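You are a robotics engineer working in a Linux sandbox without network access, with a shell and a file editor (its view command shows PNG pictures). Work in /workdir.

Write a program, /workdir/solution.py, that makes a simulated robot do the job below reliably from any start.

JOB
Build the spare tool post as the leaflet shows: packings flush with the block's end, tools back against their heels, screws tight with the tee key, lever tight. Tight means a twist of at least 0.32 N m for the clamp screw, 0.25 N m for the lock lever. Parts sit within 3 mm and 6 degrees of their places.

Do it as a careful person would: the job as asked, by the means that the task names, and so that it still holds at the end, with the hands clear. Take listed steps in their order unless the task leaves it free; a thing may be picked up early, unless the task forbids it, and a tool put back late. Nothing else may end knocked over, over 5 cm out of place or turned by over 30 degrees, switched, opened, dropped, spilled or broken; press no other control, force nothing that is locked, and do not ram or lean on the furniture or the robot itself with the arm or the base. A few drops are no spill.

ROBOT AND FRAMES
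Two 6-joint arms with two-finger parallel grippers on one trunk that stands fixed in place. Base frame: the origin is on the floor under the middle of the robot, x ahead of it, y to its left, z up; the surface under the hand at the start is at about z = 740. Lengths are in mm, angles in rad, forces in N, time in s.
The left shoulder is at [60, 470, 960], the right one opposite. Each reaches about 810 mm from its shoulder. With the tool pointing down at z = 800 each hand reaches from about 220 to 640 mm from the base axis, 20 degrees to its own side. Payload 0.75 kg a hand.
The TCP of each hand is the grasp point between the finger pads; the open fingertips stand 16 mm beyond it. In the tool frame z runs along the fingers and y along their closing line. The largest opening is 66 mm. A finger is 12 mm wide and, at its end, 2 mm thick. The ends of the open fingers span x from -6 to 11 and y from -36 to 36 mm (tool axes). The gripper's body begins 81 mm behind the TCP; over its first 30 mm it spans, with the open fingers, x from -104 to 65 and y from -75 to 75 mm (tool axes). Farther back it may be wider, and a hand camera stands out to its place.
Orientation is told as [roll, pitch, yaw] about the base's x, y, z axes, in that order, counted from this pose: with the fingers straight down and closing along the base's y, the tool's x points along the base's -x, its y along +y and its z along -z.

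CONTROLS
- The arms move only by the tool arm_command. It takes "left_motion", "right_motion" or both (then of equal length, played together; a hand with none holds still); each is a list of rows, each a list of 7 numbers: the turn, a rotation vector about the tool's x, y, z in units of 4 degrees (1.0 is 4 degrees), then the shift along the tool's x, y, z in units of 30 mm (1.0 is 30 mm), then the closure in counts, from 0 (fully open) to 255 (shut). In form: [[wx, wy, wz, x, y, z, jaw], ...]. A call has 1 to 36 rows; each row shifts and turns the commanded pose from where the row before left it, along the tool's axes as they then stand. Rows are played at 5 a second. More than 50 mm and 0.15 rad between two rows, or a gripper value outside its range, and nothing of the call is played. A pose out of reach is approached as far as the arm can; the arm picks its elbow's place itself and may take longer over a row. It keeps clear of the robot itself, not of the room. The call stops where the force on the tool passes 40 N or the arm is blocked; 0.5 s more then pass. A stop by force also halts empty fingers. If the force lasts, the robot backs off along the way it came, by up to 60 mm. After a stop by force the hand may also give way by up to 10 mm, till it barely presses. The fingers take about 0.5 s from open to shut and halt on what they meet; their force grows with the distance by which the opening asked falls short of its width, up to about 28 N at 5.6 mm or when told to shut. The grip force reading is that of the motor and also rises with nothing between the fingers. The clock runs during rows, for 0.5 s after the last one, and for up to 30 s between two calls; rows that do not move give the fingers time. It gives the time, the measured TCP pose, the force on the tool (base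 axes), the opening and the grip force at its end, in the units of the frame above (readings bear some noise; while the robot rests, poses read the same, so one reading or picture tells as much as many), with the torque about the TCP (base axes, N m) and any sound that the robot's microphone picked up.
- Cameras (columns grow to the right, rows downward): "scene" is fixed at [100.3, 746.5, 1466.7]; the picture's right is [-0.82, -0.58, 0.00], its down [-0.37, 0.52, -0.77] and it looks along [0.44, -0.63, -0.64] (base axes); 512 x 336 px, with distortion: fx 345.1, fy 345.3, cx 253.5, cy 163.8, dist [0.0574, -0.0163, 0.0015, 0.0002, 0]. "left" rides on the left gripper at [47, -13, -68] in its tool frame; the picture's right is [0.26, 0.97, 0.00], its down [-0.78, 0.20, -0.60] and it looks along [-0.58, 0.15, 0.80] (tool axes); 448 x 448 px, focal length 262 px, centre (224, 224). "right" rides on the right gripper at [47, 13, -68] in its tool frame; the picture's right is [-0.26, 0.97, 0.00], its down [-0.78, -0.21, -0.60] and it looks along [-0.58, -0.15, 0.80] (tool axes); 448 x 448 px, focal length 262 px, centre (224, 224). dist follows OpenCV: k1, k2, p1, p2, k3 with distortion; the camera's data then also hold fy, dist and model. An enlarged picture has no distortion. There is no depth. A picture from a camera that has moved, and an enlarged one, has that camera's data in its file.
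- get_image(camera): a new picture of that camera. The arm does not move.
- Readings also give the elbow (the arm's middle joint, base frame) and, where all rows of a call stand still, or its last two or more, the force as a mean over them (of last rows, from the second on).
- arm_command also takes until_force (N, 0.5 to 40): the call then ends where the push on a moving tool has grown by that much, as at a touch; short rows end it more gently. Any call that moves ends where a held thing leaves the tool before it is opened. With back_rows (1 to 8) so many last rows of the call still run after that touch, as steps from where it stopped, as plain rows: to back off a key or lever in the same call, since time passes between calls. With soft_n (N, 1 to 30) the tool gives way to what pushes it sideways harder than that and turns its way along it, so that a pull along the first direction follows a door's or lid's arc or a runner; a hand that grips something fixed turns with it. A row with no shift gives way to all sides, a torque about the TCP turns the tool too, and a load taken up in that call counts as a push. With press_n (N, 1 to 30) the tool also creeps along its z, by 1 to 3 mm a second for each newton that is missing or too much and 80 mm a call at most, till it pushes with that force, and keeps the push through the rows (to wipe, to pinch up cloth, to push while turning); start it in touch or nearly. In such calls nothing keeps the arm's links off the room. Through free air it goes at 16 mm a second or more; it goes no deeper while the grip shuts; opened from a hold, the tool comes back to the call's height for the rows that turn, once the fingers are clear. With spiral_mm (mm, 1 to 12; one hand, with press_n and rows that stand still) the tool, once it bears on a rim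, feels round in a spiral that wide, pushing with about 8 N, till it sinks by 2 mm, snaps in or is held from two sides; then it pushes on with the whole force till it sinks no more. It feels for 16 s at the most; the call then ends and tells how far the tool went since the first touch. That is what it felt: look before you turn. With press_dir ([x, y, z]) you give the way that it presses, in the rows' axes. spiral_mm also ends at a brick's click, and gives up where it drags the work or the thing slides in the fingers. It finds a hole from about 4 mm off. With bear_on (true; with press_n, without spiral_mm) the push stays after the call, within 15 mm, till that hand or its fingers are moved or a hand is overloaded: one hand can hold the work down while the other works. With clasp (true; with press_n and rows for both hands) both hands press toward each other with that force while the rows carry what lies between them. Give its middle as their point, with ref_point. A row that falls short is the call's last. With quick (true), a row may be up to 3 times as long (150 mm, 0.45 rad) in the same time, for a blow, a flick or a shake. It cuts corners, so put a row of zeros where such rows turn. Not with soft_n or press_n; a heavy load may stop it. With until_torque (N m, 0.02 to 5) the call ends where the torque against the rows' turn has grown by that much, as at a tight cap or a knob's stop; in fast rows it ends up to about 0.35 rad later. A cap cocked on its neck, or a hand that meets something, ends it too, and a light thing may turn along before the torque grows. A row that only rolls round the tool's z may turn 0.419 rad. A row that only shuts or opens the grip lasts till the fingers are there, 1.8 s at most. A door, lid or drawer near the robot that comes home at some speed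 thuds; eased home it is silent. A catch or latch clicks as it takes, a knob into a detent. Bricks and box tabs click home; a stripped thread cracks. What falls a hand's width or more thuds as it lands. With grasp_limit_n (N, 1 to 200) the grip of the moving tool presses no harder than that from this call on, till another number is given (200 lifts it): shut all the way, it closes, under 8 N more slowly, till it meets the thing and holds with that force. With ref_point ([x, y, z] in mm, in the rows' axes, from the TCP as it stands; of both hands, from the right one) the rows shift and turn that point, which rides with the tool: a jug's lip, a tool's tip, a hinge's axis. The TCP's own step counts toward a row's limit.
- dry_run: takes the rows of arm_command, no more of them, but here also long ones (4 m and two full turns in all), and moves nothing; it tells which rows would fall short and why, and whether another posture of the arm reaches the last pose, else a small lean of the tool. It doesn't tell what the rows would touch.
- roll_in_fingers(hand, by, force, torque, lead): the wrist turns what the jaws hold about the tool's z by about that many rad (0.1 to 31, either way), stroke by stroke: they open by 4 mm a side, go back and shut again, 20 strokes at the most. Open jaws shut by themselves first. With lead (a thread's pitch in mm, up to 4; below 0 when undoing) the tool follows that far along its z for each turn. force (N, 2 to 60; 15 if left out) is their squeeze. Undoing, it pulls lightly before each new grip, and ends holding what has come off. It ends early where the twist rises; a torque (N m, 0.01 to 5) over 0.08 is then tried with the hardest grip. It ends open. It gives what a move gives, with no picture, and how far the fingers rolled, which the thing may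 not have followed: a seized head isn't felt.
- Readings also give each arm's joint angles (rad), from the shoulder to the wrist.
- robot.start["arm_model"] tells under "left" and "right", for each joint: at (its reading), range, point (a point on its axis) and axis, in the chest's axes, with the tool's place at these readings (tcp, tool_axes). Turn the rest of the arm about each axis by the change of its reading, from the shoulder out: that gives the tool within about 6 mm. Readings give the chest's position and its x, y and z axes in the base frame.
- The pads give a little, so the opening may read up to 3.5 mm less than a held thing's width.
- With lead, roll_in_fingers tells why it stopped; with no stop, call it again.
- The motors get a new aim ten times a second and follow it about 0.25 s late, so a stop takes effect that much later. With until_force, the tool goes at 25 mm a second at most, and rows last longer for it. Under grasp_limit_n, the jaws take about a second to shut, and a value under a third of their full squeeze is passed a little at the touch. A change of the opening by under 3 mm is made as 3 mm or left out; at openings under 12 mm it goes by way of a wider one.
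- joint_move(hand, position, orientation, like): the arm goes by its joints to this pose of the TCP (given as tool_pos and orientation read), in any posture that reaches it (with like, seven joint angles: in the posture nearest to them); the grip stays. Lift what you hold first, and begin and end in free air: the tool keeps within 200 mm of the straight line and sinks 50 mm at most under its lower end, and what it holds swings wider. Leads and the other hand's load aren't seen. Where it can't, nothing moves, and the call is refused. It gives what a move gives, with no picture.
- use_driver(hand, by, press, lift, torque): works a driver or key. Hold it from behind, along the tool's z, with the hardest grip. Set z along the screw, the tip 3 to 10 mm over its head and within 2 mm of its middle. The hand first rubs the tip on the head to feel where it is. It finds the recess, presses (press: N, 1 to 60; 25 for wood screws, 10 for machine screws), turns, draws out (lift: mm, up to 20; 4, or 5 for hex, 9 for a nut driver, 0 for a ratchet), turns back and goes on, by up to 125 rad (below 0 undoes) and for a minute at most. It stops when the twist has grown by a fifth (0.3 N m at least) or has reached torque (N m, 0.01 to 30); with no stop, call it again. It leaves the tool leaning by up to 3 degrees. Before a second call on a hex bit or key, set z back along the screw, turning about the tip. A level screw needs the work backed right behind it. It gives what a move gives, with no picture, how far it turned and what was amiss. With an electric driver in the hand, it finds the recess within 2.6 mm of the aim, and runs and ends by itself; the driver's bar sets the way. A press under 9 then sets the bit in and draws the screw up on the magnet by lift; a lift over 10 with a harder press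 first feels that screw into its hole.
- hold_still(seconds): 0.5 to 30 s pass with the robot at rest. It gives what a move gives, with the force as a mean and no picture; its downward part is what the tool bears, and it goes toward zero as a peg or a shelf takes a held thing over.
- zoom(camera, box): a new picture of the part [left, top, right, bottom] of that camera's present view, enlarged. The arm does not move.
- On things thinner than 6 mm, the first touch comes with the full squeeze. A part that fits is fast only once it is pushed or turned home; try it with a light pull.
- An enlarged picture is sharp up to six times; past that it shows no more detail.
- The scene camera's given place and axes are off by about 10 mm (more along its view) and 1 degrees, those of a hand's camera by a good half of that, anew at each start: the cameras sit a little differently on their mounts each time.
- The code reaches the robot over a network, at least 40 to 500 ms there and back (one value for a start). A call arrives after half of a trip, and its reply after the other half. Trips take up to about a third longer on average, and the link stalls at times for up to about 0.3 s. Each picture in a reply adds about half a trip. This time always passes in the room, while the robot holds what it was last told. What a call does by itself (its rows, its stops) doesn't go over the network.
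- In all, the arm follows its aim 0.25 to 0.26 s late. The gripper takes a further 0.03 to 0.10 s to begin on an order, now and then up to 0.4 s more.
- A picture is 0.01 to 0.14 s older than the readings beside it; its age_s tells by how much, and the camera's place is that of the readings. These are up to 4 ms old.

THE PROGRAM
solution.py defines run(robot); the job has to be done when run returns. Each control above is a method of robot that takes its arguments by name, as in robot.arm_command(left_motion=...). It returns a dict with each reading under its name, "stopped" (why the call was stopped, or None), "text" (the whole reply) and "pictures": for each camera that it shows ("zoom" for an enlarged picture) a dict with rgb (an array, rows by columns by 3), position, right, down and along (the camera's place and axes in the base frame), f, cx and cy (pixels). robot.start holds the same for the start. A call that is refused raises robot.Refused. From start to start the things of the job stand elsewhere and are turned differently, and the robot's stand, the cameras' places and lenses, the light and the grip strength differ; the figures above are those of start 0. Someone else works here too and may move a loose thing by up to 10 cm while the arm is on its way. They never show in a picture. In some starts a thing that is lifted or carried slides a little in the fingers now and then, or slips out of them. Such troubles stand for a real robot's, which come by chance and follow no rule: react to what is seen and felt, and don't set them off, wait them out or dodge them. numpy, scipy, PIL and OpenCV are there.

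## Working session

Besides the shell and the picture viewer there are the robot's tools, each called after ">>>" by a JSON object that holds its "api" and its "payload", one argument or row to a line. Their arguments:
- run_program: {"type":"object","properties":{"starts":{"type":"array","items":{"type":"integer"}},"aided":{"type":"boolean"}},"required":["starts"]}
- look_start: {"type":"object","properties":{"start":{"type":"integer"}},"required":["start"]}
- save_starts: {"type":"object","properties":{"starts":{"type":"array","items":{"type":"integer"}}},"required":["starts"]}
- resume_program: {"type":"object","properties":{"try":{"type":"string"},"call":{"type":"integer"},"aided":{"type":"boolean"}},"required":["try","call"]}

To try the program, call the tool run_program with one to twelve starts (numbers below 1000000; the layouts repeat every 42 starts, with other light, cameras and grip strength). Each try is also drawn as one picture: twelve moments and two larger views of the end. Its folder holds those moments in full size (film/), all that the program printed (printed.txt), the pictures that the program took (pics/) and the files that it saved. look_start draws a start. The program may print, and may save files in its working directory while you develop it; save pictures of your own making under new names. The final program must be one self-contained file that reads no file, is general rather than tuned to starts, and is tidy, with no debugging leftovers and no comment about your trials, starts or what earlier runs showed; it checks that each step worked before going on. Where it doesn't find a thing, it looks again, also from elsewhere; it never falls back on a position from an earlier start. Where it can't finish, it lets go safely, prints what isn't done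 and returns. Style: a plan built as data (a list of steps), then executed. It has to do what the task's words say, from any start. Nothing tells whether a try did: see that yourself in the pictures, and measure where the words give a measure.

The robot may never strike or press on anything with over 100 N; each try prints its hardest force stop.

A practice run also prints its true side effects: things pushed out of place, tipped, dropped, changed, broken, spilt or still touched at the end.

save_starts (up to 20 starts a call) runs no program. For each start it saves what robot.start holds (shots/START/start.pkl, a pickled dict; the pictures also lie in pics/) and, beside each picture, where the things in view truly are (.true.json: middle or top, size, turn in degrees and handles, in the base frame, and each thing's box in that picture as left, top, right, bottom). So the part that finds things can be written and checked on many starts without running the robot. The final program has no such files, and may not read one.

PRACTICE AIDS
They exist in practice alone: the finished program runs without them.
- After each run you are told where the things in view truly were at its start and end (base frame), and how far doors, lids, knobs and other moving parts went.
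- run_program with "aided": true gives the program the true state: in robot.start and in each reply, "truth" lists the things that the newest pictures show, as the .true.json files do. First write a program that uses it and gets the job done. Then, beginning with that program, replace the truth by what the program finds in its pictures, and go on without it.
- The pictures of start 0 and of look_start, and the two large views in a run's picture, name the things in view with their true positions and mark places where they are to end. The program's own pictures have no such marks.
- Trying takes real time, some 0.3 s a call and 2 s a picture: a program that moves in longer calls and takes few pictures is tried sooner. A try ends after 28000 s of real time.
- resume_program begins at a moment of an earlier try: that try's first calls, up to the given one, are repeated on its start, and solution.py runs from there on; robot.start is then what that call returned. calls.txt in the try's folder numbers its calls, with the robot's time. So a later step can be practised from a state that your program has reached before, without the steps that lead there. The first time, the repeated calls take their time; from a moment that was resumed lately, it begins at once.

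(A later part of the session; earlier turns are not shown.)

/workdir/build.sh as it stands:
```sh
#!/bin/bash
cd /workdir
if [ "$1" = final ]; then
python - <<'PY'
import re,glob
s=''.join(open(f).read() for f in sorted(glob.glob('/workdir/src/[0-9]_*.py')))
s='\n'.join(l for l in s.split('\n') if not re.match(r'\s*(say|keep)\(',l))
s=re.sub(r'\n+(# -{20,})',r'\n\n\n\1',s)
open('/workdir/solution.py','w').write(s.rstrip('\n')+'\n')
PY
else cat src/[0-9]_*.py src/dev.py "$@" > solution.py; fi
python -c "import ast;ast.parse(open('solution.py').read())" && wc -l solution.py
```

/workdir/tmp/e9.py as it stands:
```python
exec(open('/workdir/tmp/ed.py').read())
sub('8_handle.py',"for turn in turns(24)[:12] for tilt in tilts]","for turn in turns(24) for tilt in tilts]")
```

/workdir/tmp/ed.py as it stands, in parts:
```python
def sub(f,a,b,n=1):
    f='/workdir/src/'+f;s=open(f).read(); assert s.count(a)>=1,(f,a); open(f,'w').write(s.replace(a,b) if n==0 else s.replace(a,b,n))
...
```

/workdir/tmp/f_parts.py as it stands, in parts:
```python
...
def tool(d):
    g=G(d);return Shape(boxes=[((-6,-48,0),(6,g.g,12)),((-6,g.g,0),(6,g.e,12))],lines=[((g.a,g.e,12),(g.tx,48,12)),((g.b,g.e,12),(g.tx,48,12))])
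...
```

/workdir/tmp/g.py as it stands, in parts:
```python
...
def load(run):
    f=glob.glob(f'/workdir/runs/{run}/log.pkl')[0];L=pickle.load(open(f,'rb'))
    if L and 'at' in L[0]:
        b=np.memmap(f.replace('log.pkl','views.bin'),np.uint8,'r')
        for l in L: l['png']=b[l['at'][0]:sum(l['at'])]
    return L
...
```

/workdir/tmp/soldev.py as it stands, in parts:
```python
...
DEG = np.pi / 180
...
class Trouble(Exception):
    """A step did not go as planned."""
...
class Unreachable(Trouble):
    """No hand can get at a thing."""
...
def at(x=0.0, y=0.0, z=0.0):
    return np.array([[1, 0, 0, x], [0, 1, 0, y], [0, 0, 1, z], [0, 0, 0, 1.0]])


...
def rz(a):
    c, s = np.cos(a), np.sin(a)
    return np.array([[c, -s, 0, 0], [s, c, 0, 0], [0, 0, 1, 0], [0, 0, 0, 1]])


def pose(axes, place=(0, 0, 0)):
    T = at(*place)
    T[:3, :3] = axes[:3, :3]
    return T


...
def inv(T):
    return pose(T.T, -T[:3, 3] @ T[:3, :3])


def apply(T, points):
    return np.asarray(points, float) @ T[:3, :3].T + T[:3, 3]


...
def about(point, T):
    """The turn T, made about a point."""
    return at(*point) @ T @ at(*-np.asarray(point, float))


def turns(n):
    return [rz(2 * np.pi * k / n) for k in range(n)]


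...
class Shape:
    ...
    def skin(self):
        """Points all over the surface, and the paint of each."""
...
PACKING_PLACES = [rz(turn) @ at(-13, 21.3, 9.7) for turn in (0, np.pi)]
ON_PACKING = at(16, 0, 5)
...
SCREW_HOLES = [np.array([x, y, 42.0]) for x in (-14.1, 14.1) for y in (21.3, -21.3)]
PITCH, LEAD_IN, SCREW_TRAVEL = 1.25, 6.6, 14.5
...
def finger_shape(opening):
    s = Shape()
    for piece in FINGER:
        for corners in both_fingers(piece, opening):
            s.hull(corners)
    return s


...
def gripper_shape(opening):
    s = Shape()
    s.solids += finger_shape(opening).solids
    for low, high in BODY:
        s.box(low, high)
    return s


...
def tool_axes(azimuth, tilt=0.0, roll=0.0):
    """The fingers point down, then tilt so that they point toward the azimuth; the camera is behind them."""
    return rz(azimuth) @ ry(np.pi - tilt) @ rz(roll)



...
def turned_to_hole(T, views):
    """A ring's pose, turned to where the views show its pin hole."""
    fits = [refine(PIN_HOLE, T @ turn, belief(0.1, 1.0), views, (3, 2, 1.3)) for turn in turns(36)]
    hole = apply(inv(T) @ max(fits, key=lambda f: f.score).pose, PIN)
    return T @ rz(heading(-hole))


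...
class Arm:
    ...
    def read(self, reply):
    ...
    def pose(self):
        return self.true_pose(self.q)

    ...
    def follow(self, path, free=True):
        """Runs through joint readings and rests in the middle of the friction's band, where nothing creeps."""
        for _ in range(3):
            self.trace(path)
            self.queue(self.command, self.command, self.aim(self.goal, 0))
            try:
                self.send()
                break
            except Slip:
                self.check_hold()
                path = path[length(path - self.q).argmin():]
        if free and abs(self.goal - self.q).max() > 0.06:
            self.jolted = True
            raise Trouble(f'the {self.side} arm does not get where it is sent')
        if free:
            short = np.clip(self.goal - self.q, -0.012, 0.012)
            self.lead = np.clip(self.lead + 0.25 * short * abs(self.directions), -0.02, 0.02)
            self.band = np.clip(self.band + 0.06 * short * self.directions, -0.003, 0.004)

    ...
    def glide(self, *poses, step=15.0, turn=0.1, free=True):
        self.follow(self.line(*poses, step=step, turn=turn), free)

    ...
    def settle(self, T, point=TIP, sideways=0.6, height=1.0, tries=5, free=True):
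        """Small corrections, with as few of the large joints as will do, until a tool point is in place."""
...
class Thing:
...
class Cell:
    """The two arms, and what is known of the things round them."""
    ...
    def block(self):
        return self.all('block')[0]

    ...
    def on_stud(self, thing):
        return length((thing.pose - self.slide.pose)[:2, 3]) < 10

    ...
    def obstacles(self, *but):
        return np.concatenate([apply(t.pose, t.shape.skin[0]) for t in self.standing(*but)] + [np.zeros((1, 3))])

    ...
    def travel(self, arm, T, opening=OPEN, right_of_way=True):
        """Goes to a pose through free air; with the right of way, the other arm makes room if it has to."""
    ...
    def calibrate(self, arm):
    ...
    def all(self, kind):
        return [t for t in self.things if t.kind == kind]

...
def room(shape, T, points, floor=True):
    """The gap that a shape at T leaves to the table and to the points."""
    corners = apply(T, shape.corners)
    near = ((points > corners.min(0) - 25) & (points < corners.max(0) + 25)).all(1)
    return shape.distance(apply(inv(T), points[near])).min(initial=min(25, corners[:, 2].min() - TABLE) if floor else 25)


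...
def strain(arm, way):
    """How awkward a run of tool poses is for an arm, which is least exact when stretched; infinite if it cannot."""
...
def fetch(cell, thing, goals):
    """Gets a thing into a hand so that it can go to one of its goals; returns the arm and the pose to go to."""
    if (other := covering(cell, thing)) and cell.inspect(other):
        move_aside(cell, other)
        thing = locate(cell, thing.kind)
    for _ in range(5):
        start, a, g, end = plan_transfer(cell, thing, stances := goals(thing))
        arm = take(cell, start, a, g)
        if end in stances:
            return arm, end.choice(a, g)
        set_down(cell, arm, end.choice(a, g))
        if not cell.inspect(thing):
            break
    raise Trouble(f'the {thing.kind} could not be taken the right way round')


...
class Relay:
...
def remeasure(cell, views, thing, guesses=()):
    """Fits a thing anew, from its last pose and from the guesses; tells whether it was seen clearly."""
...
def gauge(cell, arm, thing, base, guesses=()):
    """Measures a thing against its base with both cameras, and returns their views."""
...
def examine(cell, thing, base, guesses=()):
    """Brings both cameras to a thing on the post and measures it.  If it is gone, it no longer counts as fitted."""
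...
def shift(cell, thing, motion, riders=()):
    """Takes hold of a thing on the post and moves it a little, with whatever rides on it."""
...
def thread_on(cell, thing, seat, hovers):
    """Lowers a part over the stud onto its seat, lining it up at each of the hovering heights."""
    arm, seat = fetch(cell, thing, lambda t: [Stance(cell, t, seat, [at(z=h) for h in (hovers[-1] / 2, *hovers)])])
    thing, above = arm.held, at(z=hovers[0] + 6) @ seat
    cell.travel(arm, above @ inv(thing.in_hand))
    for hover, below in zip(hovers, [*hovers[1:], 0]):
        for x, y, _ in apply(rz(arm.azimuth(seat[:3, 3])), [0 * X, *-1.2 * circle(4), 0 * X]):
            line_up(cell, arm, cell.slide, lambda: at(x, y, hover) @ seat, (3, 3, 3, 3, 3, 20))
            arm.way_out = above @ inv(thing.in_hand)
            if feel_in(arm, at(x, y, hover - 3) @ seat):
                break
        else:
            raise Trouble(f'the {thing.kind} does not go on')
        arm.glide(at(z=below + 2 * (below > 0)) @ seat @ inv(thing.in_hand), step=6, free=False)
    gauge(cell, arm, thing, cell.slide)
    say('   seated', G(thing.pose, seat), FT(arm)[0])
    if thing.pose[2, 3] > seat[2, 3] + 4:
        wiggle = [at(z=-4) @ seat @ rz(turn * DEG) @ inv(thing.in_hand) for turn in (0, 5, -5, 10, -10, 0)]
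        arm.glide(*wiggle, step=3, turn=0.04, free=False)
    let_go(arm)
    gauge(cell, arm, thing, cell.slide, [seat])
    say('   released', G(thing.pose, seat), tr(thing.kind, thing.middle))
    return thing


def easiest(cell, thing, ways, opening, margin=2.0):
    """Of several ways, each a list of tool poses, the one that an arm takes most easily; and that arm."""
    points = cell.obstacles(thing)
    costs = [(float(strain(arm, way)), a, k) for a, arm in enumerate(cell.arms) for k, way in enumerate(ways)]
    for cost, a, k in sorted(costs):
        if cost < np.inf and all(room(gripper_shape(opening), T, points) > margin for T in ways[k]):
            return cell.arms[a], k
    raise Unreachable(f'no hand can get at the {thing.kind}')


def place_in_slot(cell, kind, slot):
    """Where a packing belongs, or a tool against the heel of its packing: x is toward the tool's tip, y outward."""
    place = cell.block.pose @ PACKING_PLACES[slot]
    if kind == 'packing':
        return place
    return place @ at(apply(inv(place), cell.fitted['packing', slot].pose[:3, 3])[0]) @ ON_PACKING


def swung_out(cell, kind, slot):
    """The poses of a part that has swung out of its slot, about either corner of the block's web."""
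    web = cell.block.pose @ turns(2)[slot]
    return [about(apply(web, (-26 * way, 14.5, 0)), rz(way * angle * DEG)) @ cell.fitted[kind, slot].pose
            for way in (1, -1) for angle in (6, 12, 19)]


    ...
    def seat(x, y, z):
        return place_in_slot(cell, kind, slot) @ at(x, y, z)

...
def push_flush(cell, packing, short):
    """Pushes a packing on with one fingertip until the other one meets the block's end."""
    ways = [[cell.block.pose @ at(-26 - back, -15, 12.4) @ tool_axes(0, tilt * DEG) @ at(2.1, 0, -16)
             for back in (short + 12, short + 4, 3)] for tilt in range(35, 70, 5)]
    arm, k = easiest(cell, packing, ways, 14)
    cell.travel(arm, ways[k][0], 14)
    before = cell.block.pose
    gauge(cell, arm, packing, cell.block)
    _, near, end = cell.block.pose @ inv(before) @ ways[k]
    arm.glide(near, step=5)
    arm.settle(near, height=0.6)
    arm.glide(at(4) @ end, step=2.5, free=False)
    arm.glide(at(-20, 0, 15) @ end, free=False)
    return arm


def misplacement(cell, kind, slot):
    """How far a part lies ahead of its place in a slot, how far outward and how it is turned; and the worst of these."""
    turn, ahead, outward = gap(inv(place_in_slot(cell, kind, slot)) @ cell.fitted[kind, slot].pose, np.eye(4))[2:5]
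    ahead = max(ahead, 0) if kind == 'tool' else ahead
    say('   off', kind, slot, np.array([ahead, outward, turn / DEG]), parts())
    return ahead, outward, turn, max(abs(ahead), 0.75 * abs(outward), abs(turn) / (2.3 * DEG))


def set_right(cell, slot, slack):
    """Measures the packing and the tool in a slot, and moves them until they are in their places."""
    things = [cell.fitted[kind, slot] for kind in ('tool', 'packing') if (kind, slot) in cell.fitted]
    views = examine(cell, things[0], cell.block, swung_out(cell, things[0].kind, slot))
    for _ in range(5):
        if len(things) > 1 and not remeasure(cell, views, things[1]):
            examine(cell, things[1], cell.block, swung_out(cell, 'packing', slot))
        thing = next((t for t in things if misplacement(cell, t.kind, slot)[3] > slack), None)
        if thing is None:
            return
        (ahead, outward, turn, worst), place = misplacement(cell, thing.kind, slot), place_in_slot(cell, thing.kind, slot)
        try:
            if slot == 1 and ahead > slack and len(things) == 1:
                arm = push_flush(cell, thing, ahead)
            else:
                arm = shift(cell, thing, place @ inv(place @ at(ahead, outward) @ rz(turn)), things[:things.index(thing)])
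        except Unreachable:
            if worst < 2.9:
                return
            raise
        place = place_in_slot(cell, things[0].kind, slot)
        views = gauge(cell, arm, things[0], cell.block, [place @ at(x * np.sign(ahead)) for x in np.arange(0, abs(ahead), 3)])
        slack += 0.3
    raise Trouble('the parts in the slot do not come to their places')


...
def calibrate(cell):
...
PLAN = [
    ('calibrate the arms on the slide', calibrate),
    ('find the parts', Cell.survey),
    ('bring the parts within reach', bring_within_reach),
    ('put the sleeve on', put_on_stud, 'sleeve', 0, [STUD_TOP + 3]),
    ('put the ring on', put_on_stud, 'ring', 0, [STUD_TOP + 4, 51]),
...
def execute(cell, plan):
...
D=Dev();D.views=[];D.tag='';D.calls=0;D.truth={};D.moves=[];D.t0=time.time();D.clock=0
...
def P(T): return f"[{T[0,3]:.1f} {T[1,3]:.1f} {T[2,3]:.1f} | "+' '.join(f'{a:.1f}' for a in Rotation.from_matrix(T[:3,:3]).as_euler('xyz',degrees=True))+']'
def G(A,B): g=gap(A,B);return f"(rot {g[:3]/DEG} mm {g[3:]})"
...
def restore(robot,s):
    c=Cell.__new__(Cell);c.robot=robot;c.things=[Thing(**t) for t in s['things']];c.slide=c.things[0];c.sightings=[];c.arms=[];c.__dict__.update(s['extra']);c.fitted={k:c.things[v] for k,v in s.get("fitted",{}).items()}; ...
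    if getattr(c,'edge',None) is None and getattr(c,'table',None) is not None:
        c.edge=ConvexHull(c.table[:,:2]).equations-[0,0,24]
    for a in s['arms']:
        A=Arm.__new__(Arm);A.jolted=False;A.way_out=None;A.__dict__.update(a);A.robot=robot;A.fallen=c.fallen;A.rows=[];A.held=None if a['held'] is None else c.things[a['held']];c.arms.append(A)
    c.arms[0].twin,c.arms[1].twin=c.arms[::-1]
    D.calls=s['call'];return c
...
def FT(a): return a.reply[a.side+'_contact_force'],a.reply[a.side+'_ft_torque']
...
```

View /workdir/tmp/m1.png

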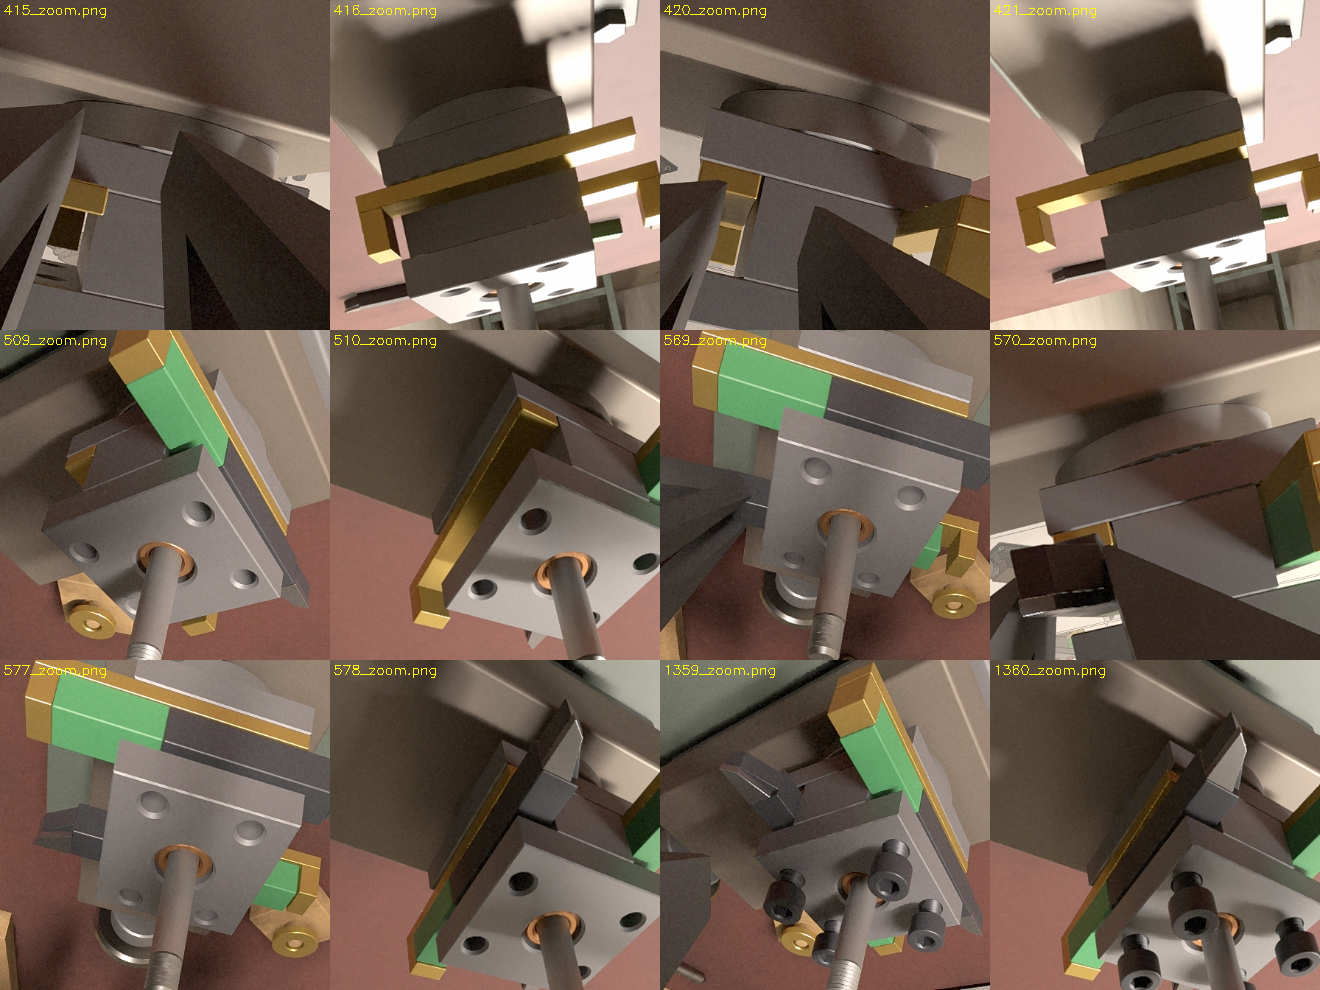

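```bash
cd /workdir && python - <<'E'
import sys; sys.path.insert(0,'tmp')
from ed import *
sub('8_handle.py','''def easiest(cell, thing, ways, opening, margin=2.0):
    """Of several ways, each a list of tool poses, the one that an arm takes most easily; and that arm."""
    points = cell.obstacles(thing)
''','''def easiest(cell, things, ways, opening, margin=2.0):
    """Of several ways to some things, each a list of tool poses, the one that an arm takes most easily; and that arm."""
    points = cell.obstacles(*things)
''')
sub('8_handle.py','''            return cell.arms[a], k
    raise Unreachable(f'no hand can get at the {thing.kind}')
''','''            return cell.arms[a], k
    raise Unreachable(f'no hand can get at the {things[0].kind}')
''')
sub('8_handle.py',"arm, k = easiest(cell, packing, ways, 14)","arm, k = easiest(cell, [packing], ways, 14)")
sub('8_handle.py','''def misplacement(cell, kind, slot):''','''# The top edges at which a part in a slot may be pushed, and which way.  A packing goes back by the nose of its tool.
PUSHES = {'tool': [((41, 6, 12), -Y), ((-43, 6, 12), -Y), ((48, 4, 12), -X)],
          'packing': [((-35.5, 6, 17), -Y), ((-39, 0, 17), X), ((64, 4, 17), -X)]}


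def poke(cell, thing, place, things):
    """Pushes one of the things in a slot toward its place with the shut fingertips, where it is farthest from it."""
    pushes = [(apply(place, spot), apply(thing.pose, spot), place[:3, :3] @ way) for spot, way in PUSHES[thing.kind]]
    spot, now, way = max(pushes, key=lambda push: (push[0] - push[1]) @ push[2])
    fingers, ways = np.concatenate([finger_shape(0).skin[0], finger_shape(0).corners]), []
    for angles in itertools.product(range(-90, 91, 15), range(0, 61, 10), range(-90, 91, 30)):
        tips = apply(axes := tool_axes(*np.multiply(angles, DEG)), fingers)
        tips = tips[tips[:, 2] < (top := tips[:, 2].min() + 6)]
        centre = np.append(tips[:, :2].mean(0), top)
        end = at(*spot - centre - way * ((tips - centre) @ way).max()) @ axes
        near = at(*-way * ((spot - now) @ way + 4)) @ end
        if axes[:3, 2] @ way > -0.35:
            ways.append([at(z=35) @ near, near, end])
    arm, k = easiest(cell, things, ways, 0)
    above, near, end = ways[k]
    say('   poke', thing.kind, arm.side, way, round((spot - now) @ way, 1), P(end))
    cell.travel(arm, above, 0)
    arm.glide(near, step=5)
    arm.settle(near)
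    arm.glide(end, step=1.5, free=False)
    arm.settle(end, tries=2, free=False)
    say('   poked', G(arm.pose, end), FT(arm)[0])
    arm.glide(near, above, step=5, free=False)
    return arm


def misplacement(cell, kind, slot):''')
sub('8_handle.py','''def set_right(cell, slot, slack):''','''def correct(cell, slot, thing, things):
    """Moves one of the things in a slot toward its place, by the best means that a hand has; returns that arm."""
    (ahead, outward, turn, _), place = misplacement(cell, thing.kind, slot), place_in_slot(cell, thing.kind, slot)
    with contextlib.suppress(Unreachable):
        if slot == 1 and ahead > 1 and len(things) == 1:
            return push_flush(cell, thing, ahead)
        return shift(cell, thing, place @ inv(place @ at(ahead, outward) @ rz(turn)), things[:things.index(thing)])
    return poke(cell, thing, place, things)


def set_right(cell, slot, slack):''')
s=open('src/8_handle.py').read()
i=s.index("    for _ in range(5):\n        if len(things) > 1 and not remeasure")
s=s[:i]+'''    for tries_left in reversed(range(5)):
        if len(things) > 1 and not remeasure(cell, views, things[1], [place_in_slot(cell, 'packing', slot)]):
            examine(cell, things[1], cell.block, swung_out(cell, 'packing', slot))
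        errors = [misplacement(cell, thing.kind, slot) for thing in things]
        k = next((k for k, error in enumerate(errors) if error[3] > slack), None)
        if k is None:
            return
        passable = all(np.hypot(ahead, outward) < 2.9 and abs(turn) < 5.8 * DEG for ahead, outward, turn, _ in errors)
        if passable and not tries_left:
            return
        try:
            arm = correct(cell, slot, things[k], things)
        except Unreachable:
            if passable:
                return
            raise
        place, ahead = place_in_slot(cell, things[0].kind, slot), errors[k][0]
        views = gauge(cell, arm, things[0], cell.block, [place @ at(x) for x in np.linspace(0, ahead, int(abs(ahead) / 3) + 1)])
        slack += 0.3
    raise Trouble('the parts in the slot do not come to their places')
'''
open('src/8_handle.py','w').write(s)
sub('9_zplan.py','''    for _ in range(3):
        thing.pose = thing.pose @ max(''','''    for _ in range(3):
        if kind == 'ring' and cell.on_stud(thing) and thing.pose[2, 3] > seat[2, 3] + 4:
            views = examine(cell, thing, cell.slide)
            thing.pose = turned_to_hole(thing.pose, views)
            say('   hole', P(thing.pose))
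        thing.pose = thing.pose @ max(''')
sub('8_handle.py',"gauge(cell, arm, thing, cell.slide, [seat])","gauge(cell, arm, thing, cell.slide, [seat, at(z=13) @ seat])")
E
cat > exp/mid.py <<'E'
def experiment(robot):
    l=robot.get_image(camera='left');r=robot.get_image(camera='right')
    robot.start=dict(r,pictures={**l['pictures'],**r['pictures']})
    c=Cell(robot);D.cap=D.clock+900
    calibrate(c);S=c.slide.pose
    say('slide',P(S))
    B=S@at(z=8)
    c.things+=[Thing('sleeve',S.copy(),True),Thing('ring',S.copy(),True),Thing('block',B,True)]
    for k in (0,1):
        for kind,on in (('packing',at()),('tool',ON_PACKING)):
            c.fitted[kind,k]=t=Thing(kind,B@PACKING_PLACES[k]@on,True);c.things.append(t)
    for k,h in enumerate(SCREW_HOLES):
        c.fitted['screw',k]=t=Thing('screw',B@at(*h-SCREW_TRAVEL*Z),True);c.things.append(t)
    examine(c,c.fitted['screw',0],c.block)
    execute(c,PLAN[14:16]+PLAN[14:16])
E
./build.sh exp/mid.py; python tmp/undef.py solution.py | grep -v ^unused; cp solution.py tmp/soldev.py
cat > tmp/reach2.py <<'E'
import sys,glob,pickle,time;sys.path.insert(0,'/workdir/tmp')
import os;os.chdir('/workdir/tmp')
from soldev import *
import soldev
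class Go(Exception): pass
def say(*a):
    if a[0]=='   poke': raise Go(a[2][0])
soldev.say=say
class Rb: start={}
seen=set()
for f in sorted(glob.glob('/workdir/runs/*/state_13.pkl'))[::-1]:
    c=restore(Rb,pickle.load(open(f,'rb')))
    key=tuple(np.round(c.slide.pose[:2,3]/50).astype(int))
    if key in seen or ('tool',1) not in c.fitted or c.slide.pose[0,3]<490: continue
    seen.add(key);out=[];t0=time.time()
    for slot in (0,1):
        web=c.block.pose@turns(2)[slot];things=[c.fitted['tool',slot],c.fitted['packing',slot]]
        for kind,name,m in (('tool','nose',lambda p:about(apply(web,(-26,14.5,0)),rz(5*DEG))@p),('tool','tail',lambda p:about(apply(web,(26,14.5,0)),rz(-5*DEG))@p),('tool','ahead',lambda p:p@at(3)),('packing','behind',lambda p:p@at(-3)),('packing','tail',lambda p:about(apply(web,(26,14.5,0)),rz(-5*DEG))@p)):
            th=c.fitted[kind,slot];old=th.pose;place=place_in_slot(c,kind,slot);th.pose=m(place)
            try: poke(c,th,place,things)
            except Go as e: r=str(e)
            except Unreachable: r='NO'
            out.append(f"{kind[0]}{slot}{name}:{r}");th.pose=old
    print(c.slide.pose[:2,3].round(),' '.join(out),round(time.time()-t0),flush=True)
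E
timeout 100 python tmp/reach2.py
```

```text
2892 solution.py
never used: {'seen', 'os', 'sys', 'tighten', 'resume', 'put_in_screw', 'shots', 'run'}
[504.  82.] t0nose:l t0tail:l t0ahead:l p0behind:l p0tail:l t1nose:l t1tail:r t1ahead:l p1behind:l p1tail:r 4
[511.  74.] t0nose:l t0tail:l t0ahead:l p0behind:l p0tail:l t1nose:l t1tail:r t1ahead:l p1behind:l p1tail:r 3
[512. -17.] t0nose:l t0tail:l t0ahead:l p0behind:l p0tail:l t1nose:r t1tail:r t1ahead:r p1behind:r p1tail:r 3
[560.  31.] t0nose:l t0tail:l t0ahead:l p0behind:l p0tail:l t1nose:r t1tail:r t1ahead:l p1behind:NO p1tail:r 3
[505. -73.] t0nose:l t0tail:r t0ahead:r p0behind:r p0tail:r t1nose:r t1tail:r t1ahead:r p1behind:r p1tail:r 3
[512. 128.] t0nose:l t0tail:l t0ahead:l p0behind:l p0tail:l t1nose:l t1tail:r t1ahead:l p1behind:l p1tail:r 5
```

```bash
cd /workdir && grep -n "easiest(" src/*.py && python - <<'E'
import sys; sys.path.insert(0,'tmp')
from ed import *
sub('8_handle.py','''def easiest(cell, things, ways, opening, margin=2.0):
    """Of several ways to some things, each a list of tool poses, the one that an arm takes most easily; and that arm."""
    points = cell.obstacles(*things)
    costs = [(float(strain(arm, way)), a, k) for a, arm in enumerate(cell.arms) for k, way in enumerate(ways)]
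    for cost, a, k in sorted(costs):
        if cost < np.inf and all(room(gripper_shape(opening), T, points) > margin for T in ways[k]):
''','''def easiest(cell, things, ways, opening, extra=0.0):
    """Of several ways to some things, each a list of tool poses, the one that an arm takes most easily; and that arm."""
    points = cell.obstacles(*things)
    costs = np.array([strain(arm, np.swapaxes(ways, 0, 1)) + extra for arm in cell.arms])
    for a, k in zip(*np.unravel_index(costs.argsort(None), costs.shape)):
        if costs[a, k] < np.inf and all(room(gripper_shape(opening), T, points) > 2 for T in ways[k]):
''')
sub('8_handle.py','''        if axes[:3, 2] @ way > -0.35:
            ways.append([at(z=35) @ near, near, end])
    arm, k = easiest(cell, things, ways, 0)
''','''        if axes[:3, 2] @ way > -0.6:
            ways.append([at(z=35) @ near, near, end])
    arm, k = easiest(cell, things, ways, 0, np.array([40 * max(0, -end[:3, 2] @ way - 0.2) for *_, end in ways]))
''')
E
./build.sh exp/mid.py; cp solution.py tmp/soldev.py; timeout 100 python tmp/reach2.py; awk '$2>2775 && $2<2802' runs/075_start210/calls.txt | tr '\n' ';'
```

```text
src/8_handle.py:382:def easiest(cell, things, ways, opening, margin=2.0):
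src/8_handle.py:448:    arm, k = easiest(cell, [packing], ways, 14)
src/8_handle.py:478:    arm, k = easiest(cell, things, ways, 0)
2892 solution.py
[504.  82.] t0nose:l t0tail:l t0ahead:l p0behind:l p0tail:l t1nose:l t1tail:r t1ahead:l p1behind:l p1tail:r 2
[511.  74.] t0nose:l t0tail:l t0ahead:l p0behind:l p0tail:l t1nose:l t1tail:r t1ahead:l p1behind:l p1tail:r 1
[512. -17.] t0nose:l t0tail:l t0ahead:l p0behind:l p0tail:l t1nose:r t1tail:r t1ahead:r p1behind:r p1tail:r 1
[560.  31.] t0nose:l t0tail:l t0ahead:l p0behind:l p0tail:l t1nose:r t1tail:r t1ahead:l p1behind:r p1tail:r 1
[505. -73.] t0nose:l t0tail:l t0ahead:r p0behind:r p0tail:l t1nose:r t1tail:r t1ahead:r p1behind:r p1tail:r 1
[512. 128.] t0nose:l t0tail:l t0ahead:l p0behind:l p0tail:l t1nose:l t1tail:r t1ahead:l p1behind:l p1tail:r 3
1274 2776.3 s arm_command;1275 2778.1 s arm_command;1276 2779.7 s arm_command;1277 2782.3 s arm_command;1278 2784.3 s arm_command;1279 2784.5 s zoom;1280 2784.7 s zoom;1281 2789.6 s arm_command;1282 2795.9 s arm_command;1283 2796.8 s joint_move;1284 2796.9 s zoom;1285 2797.1 s zoom;1286 2799.9 s arm_command;1287 2800.1 s zoom;1288 2800.3 s zoom;
```

>>> {"api": "resume_program", "payload": {
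  "try": "075_start164",
  "call": 1008,
  "aided": true
}}

```text
start 164: the program ran to its end; ended at 2489 s after 2 calls; force stops 0; side effects: none; picture: runs/076_start164/film.png
truly, at the start (base frame, mm): bronze pivot sleeve middle [533.0, -236.0, 764.0], turned -152.0 degrees; seating ring middle [542.0, 128.0, 744.0], turned -4.0 degrees; slotted tool block middle [290.0, -100.0, 761.0], turned -104.0 degrees; heeled packing middle [304.0, 269.0, 748.0], turned -161.0 degrees; green lathe tool middle [576.0, 269.0, 746.0], turned 168.0 degrees; heeled packing middle [264.0, 47.0, 746.0], turned 149.0 degrees; green lathe tool middle [443.0, 220.0, 746.0], turned 130.0 degrees; tall post collar middle [314.0, -314.0, 754.0], turned -168.0 degrees; brass thrust washer middle [387.0, -369.0, 762.0], turned -74.0 degrees; clamp screw middle [292.0, -430.0, 745.0], turned 156.0 degrees; clamp screw middle [385.0, -504.0, 745.0], turned -131.0 degrees; clamp screw middle [298.0, -519.0, 745.0], turned -138.0 degrees; clamp screw middle [260.0, -492.0, 745.0], turned 81.0 degrees; lock lever middle [534.0, -434.0, 751.0], turned 13.0 degrees; packing rest middle [304.0, 25.0, 747.0], turned -112.0 degrees; red tee key middle [605.0, -582.0, 799.0], turned -102.0 degrees
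truly, at the end (base frame, mm): bronze pivot sleeve middle [460.0, -170.0, 818.0], turned -108.0 degrees; seating ring middle [460.0, -170.0, 798.0], turned -91.0 degrees; slotted tool block middle [460.0, -169.0, 823.0], turned 94.0 degrees; heeled packing middle [446.0, -147.0, 820.0], turned -83.0 degrees; green lathe tool middle [459.0, -190.0, 823.0], turned 94.0 degrees; heeled packing middle [475.0, -189.0, 820.0], turned 96.0 degrees; green lathe tool middle [463.0, -143.0, 823.0], turned -81.0 degrees; tall post collar middle [314.0, -314.0, 754.0], turned -168.0 degrees; brass thrust washer middle [387.0, -369.0, 762.0], turned -74.0 degrees; clamp screw middle [445.0, -149.0, 844.0], turned -114.0 degrees; clamp screw middle [448.0, -191.0, 844.0], turned -81.0 degrees; clamp screw middle [476.0, -189.0, 844.0], turned -87.0 degrees; clamp screw middle [473.0, -147.0, 844.0], turned -160.0 degrees; lock lever middle [534.0, -434.0, 751.0], turned 13.0 degrees; washer peg middle [387.0, -369.0, 752.0], turned -74.0 degrees; packing rest middle [304.0, 25.0, 747.0], turned -112.0 degrees
```

```bash
cd /workdir; cat runs/076_start164/log.txt | tail -20
```

```text
   2     0s Traceback (most recent call last):
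  File "solution.py", line 2823, in run
    try: experiment(robot)
         ~~~~~~~~~~^^^^^^^
  File "solution.py", line 2881, in experiment
    c=Cell(robot);D.cap=D.clock+900
  File "solution.py", line 1108, in __init__
    self.arms = left, right = [Arm(robot, side, self.fallen) for side in SIDES]
                               ~~~^^^^^^^^^^^^^^^^^^^^^^^^^^
  File "solution.py", line 868, in __init__
    self.read(robot.start)
    ~~~~~~~~~^^^^^^^^^^^^^
  File "solution.py", line 873, in read
    told = pose(Rotation.from_euler('xyz', reply[side + '_orientation']).as_matrix() @ ry(np.pi)[:3, :3],
                                           ~~~~~^^^^^^^^^^^^^^^^^^^^^^^
KeyError: 'left_orientation'

   2     0s real 1445 cpu 1
```

```bash
cd /workdir && sed -i "s/robot.start=dict(r,pictures/robot.start=dict(robot.start,pictures/; s/    execute(c,PLAN\[14:16\]+PLAN\[14:16\])/    execute(c,PLAN[14:16])\n    ts=[c.fitted['tool',1],c.fitted['packing',1]];poke(c,ts[0],place_in_slot(c,'tool',1)@at(-3.5),ts);ts[0].pose=ts[0].pose@at(-2);ts[1].pose=ts[1].pose@at(-2)\n    execute(c,PLAN[15:16])/" exp/mid.py && ./build.sh exp/mid.py && tail -8 exp/mid.py
```

```text
2894 solution.py
        for kind,on in (('packing',at()),('tool',ON_PACKING)):
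            c.fitted[kind,k]=t=Thing(kind,B@PACKING_PLACES[k]@on,True);c.things.append(t)
    for k,h in enumerate(SCREW_HOLES):
        c.fitted['screw',k]=t=Thing('screw',B@at(*h-SCREW_TRAVEL*Z),True);c.things.append(t)
    examine(c,c.fitted['screw',0],c.block)
    execute(c,PLAN[14:16])
    ts=[c.fitted['tool',1],c.fitted['packing',1]];poke(c,ts[0],place_in_slot(c,'tool',1)@at(-3.5),ts);ts[0].pose=ts[0].pose@at(-2);ts[1].pose=ts[1].pose@at(-2)
    execute(c,PLAN[15:16])
```

>>> {"api": "resume_program", "payload": {
  "try": "075_start164",
  "call": 1008,
  "aided": true
}}

```text
start 164: the program ran to its end; ended at 2491 s after 3 calls; force stops 0; side effects: none; picture: runs/077_start164/film.png
truly, at the start (base frame, mm): bronze pivot sleeve middle [533.0, -236.0, 764.0], turned -152.0 degrees; seating ring middle [542.0, 128.0, 744.0], turned -4.0 degrees; slotted tool block middle [290.0, -100.0, 761.0], turned -104.0 degrees; heeled packing middle [304.0, 269.0, 748.0], turned -161.0 degrees; green lathe tool middle [576.0, 269.0, 746.0], turned 168.0 degrees; heeled packing middle [264.0, 47.0, 746.0], turned 149.0 degrees; green lathe tool middle [443.0, 220.0, 746.0], turned 130.0 degrees; tall post collar middle [314.0, -314.0, 754.0], turned -168.0 degrees; brass thrust washer middle [387.0, -369.0, 762.0], turned -74.0 degrees; clamp screw middle [292.0, -430.0, 745.0], turned 156.0 degrees; clamp screw middle [385.0, -504.0, 745.0], turned -131.0 degrees; clamp screw middle [298.0, -519.0, 745.0], turned -138.0 degrees; clamp screw middle [260.0, -492.0, 745.0], turned 81.0 degrees; lock lever middle [534.0, -434.0, 751.0], turned 13.0 degrees; packing rest middle [304.0, 25.0, 747.0], turned -112.0 degrees; red tee key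 middle [605.0, -582.0, 799.0], turned -102.0 degrees
truly, at the end (base frame, mm): bronze pivot sleeve middle [460.0, -170.0, 818.0], turned -108.0 degrees; seating ring middle [460.0, -170.0, 798.0], turned -91.0 degrees; slotted tool block middle [460.0, -169.0, 823.0], turned 94.0 degrees; heeled packing middle [446.0, -147.0, 820.0], turned -83.0 degrees; green lathe tool middle [459.0, -190.0, 823.0], turned 94.0 degrees; heeled packing middle [475.0, -189.0, 820.0], turned 96.0 degrees; green lathe tool middle [463.0, -143.0, 823.0], turned -81.0 degrees; tall post collar middle [314.0, -314.0, 754.0], turned -168.0 degrees; brass thrust washer middle [387.0, -369.0, 762.0], turned -74.0 degrees; clamp screw middle [445.0, -149.0, 844.0], turned -114.0 degrees; clamp screw middle [448.0, -191.0, 844.0], turned -81.0 degrees; clamp screw middle [476.0, -189.0, 844.0], turned -87.0 degrees; clamp screw middle [473.0, -147.0, 844.0], turned -160.0 degrees; lock lever middle [534.0, -434.0, 751.0], turned 13.0 degrees; washer peg middle [387.0, -369.0, 752.0], turned -74.0 degrees; tool post leaflet middle [775.0, -100.0, 873.0], turned -86.0 degrees
capped
```

```bash
cd /workdir; W=220 ./L 077
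```

```text
/workdir/runs/077_start164
 3 2491s CAP Traceback (most recent call last):
 3 2491s real 3 cpu 1
```

```bash
cd /workdir && sed -i "s/D.cap=D.clock+900/D.cap=3150/" exp/mid.py && ./build.sh exp/mid.py
```

```text
2894 solution.py
```

>>> {"api": "resume_program", "payload": {
  "try": "075_start164",
  "call": 1008,
  "aided": true
}}

```text
start 164: the program ran to its end; ended at 2708 s after 89 calls; force stops 0; side effects: none; picture: runs/078_start164/film.png
truly, at the start (base frame, mm): bronze pivot sleeve middle [533.0, -236.0, 764.0], turned -152.0 degrees; seating ring middle [542.0, 128.0, 744.0], turned -4.0 degrees; slotted tool block middle [290.0, -100.0, 761.0], turned -104.0 degrees; heeled packing middle [304.0, 269.0, 748.0], turned -161.0 degrees; green lathe tool middle [576.0, 269.0, 746.0], turned 168.0 degrees; heeled packing middle [264.0, 47.0, 746.0], turned 149.0 degrees; green lathe tool middle [443.0, 220.0, 746.0], turned 130.0 degrees; tall post collar middle [314.0, -314.0, 754.0], turned -168.0 degrees; brass thrust washer middle [387.0, -369.0, 762.0], turned -74.0 degrees; clamp screw middle [292.0, -430.0, 745.0], turned 156.0 degrees; clamp screw middle [385.0, -504.0, 745.0], turned -131.0 degrees; clamp screw middle [298.0, -519.0, 745.0], turned -138.0 degrees; clamp screw middle [260.0, -492.0, 745.0], turned 81.0 degrees; lock lever middle [534.0, -434.0, 751.0], turned 13.0 degrees; packing rest middle [304.0, 25.0, 747.0], turned -112.0 degrees; red tee key middle [605.0, -582.0, 799.0], turned -102.0 degrees
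truly, at the end (base frame, mm): bronze pivot sleeve middle [460.0, -170.0, 818.0], turned -108.0 degrees; seating ring middle [460.0, -170.0, 798.0], turned -91.0 degrees; slotted tool block middle [460.0, -169.0, 823.0], turned 94.0 degrees; heeled packing middle [446.0, -147.0, 820.0], turned -83.0 degrees; green lathe tool middle [459.0, -191.0, 823.0], turned 95.0 degrees; heeled packing middle [476.0, -189.0, 820.0], turned 95.0 degrees; green lathe tool middle [463.0, -147.0, 823.0], turned -88.0 degrees; tall post collar middle [314.0, -314.0, 754.0], turned -168.0 degrees; brass thrust washer middle [387.0, -369.0, 762.0], turned -74.0 degrees; clamp screw middle [445.0, -149.0, 844.0], turned -114.0 degrees; clamp screw middle [448.0, -191.0, 844.0], turned -81.0 degrees; clamp screw middle [476.0, -189.0, 844.0], turned -87.0 degrees; clamp screw middle [473.0, -147.0, 844.0], turned -160.0 degrees; lock lever middle [534.0, -434.0, 751.0], turned 13.0 degrees; packing rest middle [304.0, 25.0, 747.0], turned -112.0 degrees; washer peg middle [387.0, -369.0, 752.0], turned -74.0 degrees
2593 s: check slot 1
2628 s: check slot 2
The tool post is built.
2660 s: check slot 2
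The tool post is built.
```

```bash
cd /workdir; W=220 ./L 078
```

```text
/workdir/runs/078_start164
 42 2584s slide [463.6 -166.3 793.4 | 0.0 0.0 0.8]
 46 2593s ##### check slot 1
 49 2596s off tool 0 [0.26 3.64 4.29] (94.0, 0, [[-12.4, 22.9], [13.6, -21.0], [4.8, 25.7], [-2.5, -20.9]])
 49 2596s off packing 0 [0.73 1.63 3.27] (94.0, 0, [[-12.4, 22.9], [13.6, -21.0], [4.8, 25.7], [-2.5, -20.9]])
 49 2596s off tool 0 [0.26 3.64 4.29] (94.0, 0, [[-12.4, 22.9], [13.6, -21.0], [4.8, 25.7], [-2.5, -20.9]])
 49 2596s poke tool right [0.09 -1. -0.01] 6.7 [501.6 -124.5 840.5 | -153.4 14.5 -131.6]
 55 2619s poked (rot [-0.56 -0.29 0.09] mm [-0.53 0.13 -0.17]) [2.4, 1.6, -1.0]
 59 2628s off tool 0 [0. 0.53 -1.18] (94.0, 0, [[-12.4, 22.9], [13.6, -21.0], [4.5, 21.7], [-2.5, -20.9]])
 59 2628s off packing 0 [0.6 1.55 2.15] (94.0, 0, [[-12.4, 22.9], [13.6, -21.0], [4.5, 21.7], [-2.5, -20.9]])
 59 2628s ##### check slot 2
 63 2638s off tool 1 [0. -0.88 -0.08] (94.0, 0, [[-12.4, 22.9], [13.6, -21.0], [4.5, 21.7], [-2.5, -20.9]])
 63 2638s off packing 1 [-0.1 -0.25 1.92] (94.0, 0, [[-12.4, 22.9], [13.6, -21.0], [4.5, 21.7], [-2.5, -20.9]])
 63 2638s poke tool right [1. 0.09 0.] 2.6 [410.0 -202.2 837.4 | 134.1 22.5 170.4]
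 70 2656s poked (rot [0.01 -0.03 -0.21] mm [-0.3 0.4 -0.09]) [1.7, 0.1, -1.7]
 71 2660s ##### check slot 2
 74 2665s off tool 1 [0. -0.94 0.43] (94.0, 0, [[-12.4, 22.9], [16.6, -21.2], [4.5, 21.7], [0.5, -21.1]])
 74 2665s off packing 1 [-3.67 -0.25 1.84] (94.0, 0, [[-12.4, 22.9], [16.6, -21.2], [4.5, 21.7], [0.5, -21.1]])
 74 2665s off packing 1 [-3.67 -0.25 1.84] (94.0, 0, [[-12.4, 22.9], [16.6, -21.2], [4.5, 21.7], [0.5, -21.1]])
 89 2707s off tool 1 [0. 0.11 0.44] (94.0, 0, [[-12.4, 22.9], [14.6, -21.1], [4.5, 21.7], [-2.5, -21.9]])
 89 2707s off packing 1 [-0.96 0.02 0.17] (94.0, 0, [[-12.4, 22.9], [14.6, -21.1], [4.5, 21.7], [-2.5, -21.9]])
 89 2707s real 139 cpu 22
```

```bash
cd /workdir && cat > exp/ring.py <<'E'
_tth=turned_to_hole
def turned_to_hole(T,views):
    T=_tth(T,views)
    return T@rz((25 if D.case else 140)*DEG) if T[2,3]<770 else T
def experiment(robot):
    D.cap=1500;D.case=any('ring' in t['name'] and t['centre'][1]<260 for t in robot.start['truth'])
    c=Cell(robot);execute(c,PLAN[:6]+[PLAN[7],PLAN[9]])
    ts=[c.fitted['tool',1],c.fitted['packing',1]];poke(c,ts[0],c.block.pose@PACKING_PLACES[1]@ON_PACKING@at(-3.5),ts);ts[0].pose=ts[0].pose@at(-2);ts[1].pose=ts[1].pose@at(-2)
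    execute(c,PLAN[15:16])
E
./build.sh exp/ring.py
```

```text
2886 solution.py
```

>>> {"api": "run_program", "payload": {
  "starts": [222,210],
  "aided": true
}}

```text
start 222: the program ran to its end; ended at 1018 s after 479 calls; force stops 0; side effects: none; picture: runs/079_start222/film.png
truly, at the start (base frame, mm): bronze pivot sleeve middle [438.0, 110.0, 764.0], turned 110.0 degrees; seating ring middle [648.0, 205.0, 744.0], turned -173.0 degrees; slotted tool block middle [545.0, 233.0, 761.0], turned -3.0 degrees; heeled packing middle [444.0, 473.0, 748.0], turned -1.0 degrees; green lathe tool middle [723.0, 390.0, 746.0], turned -48.0 degrees; heeled packing middle [469.0, 307.0, 762.0], turned -80.0 degrees; green lathe tool middle [613.0, 361.0, 746.0], turned -92.0 degrees; tall post collar middle [435.0, -99.0, 754.0], turned 117.0 degrees; brass thrust washer middle [569.0, -197.0, 762.0], turned -87.0 degrees; clamp screw middle [367.0, -125.0, 745.0], turned -100.0 degrees; clamp screw middle [393.0, -199.0, 745.0], turned -3.0 degrees; clamp screw middle [369.0, -293.0, 745.0], turned -103.0 degrees; clamp screw middle [460.0, -427.0, 745.0], turned -130.0 degrees; lock lever middle [667.0, -215.0, 751.0], turned 121.0 degrees; packing rest middle [465.0, 332.0, 747.0], turned -80.0 degrees; screw block middle [450.0, -280.0, 751.0], turned -90.0 degrees
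truly, at the end (base frame, mm): slotted tool block middle [561.0, 30.0, 823.0], turned 90.0 degrees; heeled packing middle [444.0, 473.0, 748.0], turned -1.0 degrees; green lathe tool middle [723.0, 390.0, 746.0], turned -48.0 degrees; heeled packing middle [574.0, 9.0, 820.0], turned 92.0 degrees; green lathe tool middle [558.0, 8.0, 823.0], turned 91.0 degrees; tall post collar middle [435.0, -99.0, 754.0], turned 117.0 degrees; brass thrust washer middle [569.0, -197.0, 762.0], turned -87.0 degrees; clamp screw middle [367.0, -125.0, 745.0], turned -100.0 degrees; clamp screw middle [393.0, -199.0, 745.0], turned -3.0 degrees; clamp screw middle [369.0, -293.0, 745.0], turned -103.0 degrees; clamp screw middle [460.0, -427.0, 745.0], turned -130.0 degrees; lock lever middle [667.0, -215.0, 751.0], turned 121.0 degrees; tool post leaflet middle [877.0, -8.0, 873.0], turned -83.0 degrees; washer peg middle [569.0, -197.0, 752.0], turned -87.0 degrees; screw block middle [450.0, -280.0, 751.0], turned -90.0 degrees; packing rest middle [465.0, 332.0, 747.0], turned -80.0 degrees
0 s: calibrate the arms on the slide
96 s: find the parts
177 s: bring the parts within reach
177 s: put the sleeve on
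256 s: put the ring on
439 s: put the block on
520 s: put packing 2 in
693 s: put tool 2 in
    the tool is not where it was
The tool post is built.
951 s: check slot 2
The tool post is built.

start 210: the program ran to its end; ended at 1502 s after 657 calls; force stops 0; side effects: none; picture: runs/079_start210/film.png
truly, at the start (base frame, mm): bronze pivot sleeve middle [442.0, 23.0, 764.0], turned 88.0 degrees; seating ring middle [723.0, 318.0, 744.0], turned 32.0 degrees; slotted tool block middle [529.0, 233.0, 761.0], turned 90.0 degrees; heeled packing middle [431.0, 447.0, 748.0], turned -113.0 degrees; green lathe tool middle [679.0, 426.0, 746.0], turned -100.0 degrees; heeled packing middle [402.0, 303.0, 748.0], turned 177.0 degrees; green lathe tool middle [540.0, 388.0, 746.0], turned -107.0 degrees; tall post collar middle [542.0, -383.0, 754.0], turned 34.0 degrees; brass thrust washer middle [659.0, -107.0, 762.0], turned -126.0 degrees; clamp screw middle [412.0, -49.0, 745.0], turned -64.0 degrees; clamp screw middle [546.0, -171.0, 745.0], turned -115.0 degrees; clamp screw middle [367.0, -268.0, 745.0], turned 87.0 degrees; clamp screw middle [370.0, -354.0, 745.0], turned 96.0 degrees; lock lever middle [650.0, -264.0, 751.0], turned -16.0 degrees; packing rest middle [450.0, 360.0, 747.0], turned -90.0 degrees; screw block middle [450.0, -280.0, 751.0], turned -90.0 degrees
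truly, at the end (base frame, mm): bronze pivot sleeve middle [560.0, 30.0, 818.0], turned 150.0 degrees; seating ring middle [533.0, 498.0, 744.0], turned -90.0 degrees; slotted tool block middle [529.0, 233.0, 761.0], turned 90.0 degrees; heeled packing middle [431.0, 447.0, 748.0], turned -113.0 degrees; green lathe tool middle [679.0, 426.0, 746.0], turned -100.0 degrees; heeled packing middle [402.0, 303.0, 748.0], turned 177.0 degrees; green lathe tool middle [540.0, 388.0, 746.0], turned -107.0 degrees; tall post collar middle [542.0, -383.0, 754.0], turned 34.0 degrees; brass thrust washer middle [659.0, -107.0, 762.0], turned -126.0 degrees; clamp screw middle [412.0, -49.0, 745.0], turned -64.0 degrees; clamp screw middle [546.0, -171.0, 745.0], turned -115.0 degrees; clamp screw middle [370.0, -354.0, 745.0], turned 96.0 degrees; lock lever middle [650.0, -264.0, 751.0], turned -16.0 degrees; packing rest middle [450.0, 360.0, 747.0], turned -90.0 degrees; washer peg middle [659.0, -107.0, 752.0], turned -126.0 degrees; screw block middle [450.0, -280.0, 751.0], turned -90.0 degrees
0 s: calibrate the arms on the slide
99 s: find the parts
145 s: bring the parts within reach
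145 s: put the sleeve on
230 s: put the ring on
    the ring is not on its seat
    the ring is not on its seat
capped
```

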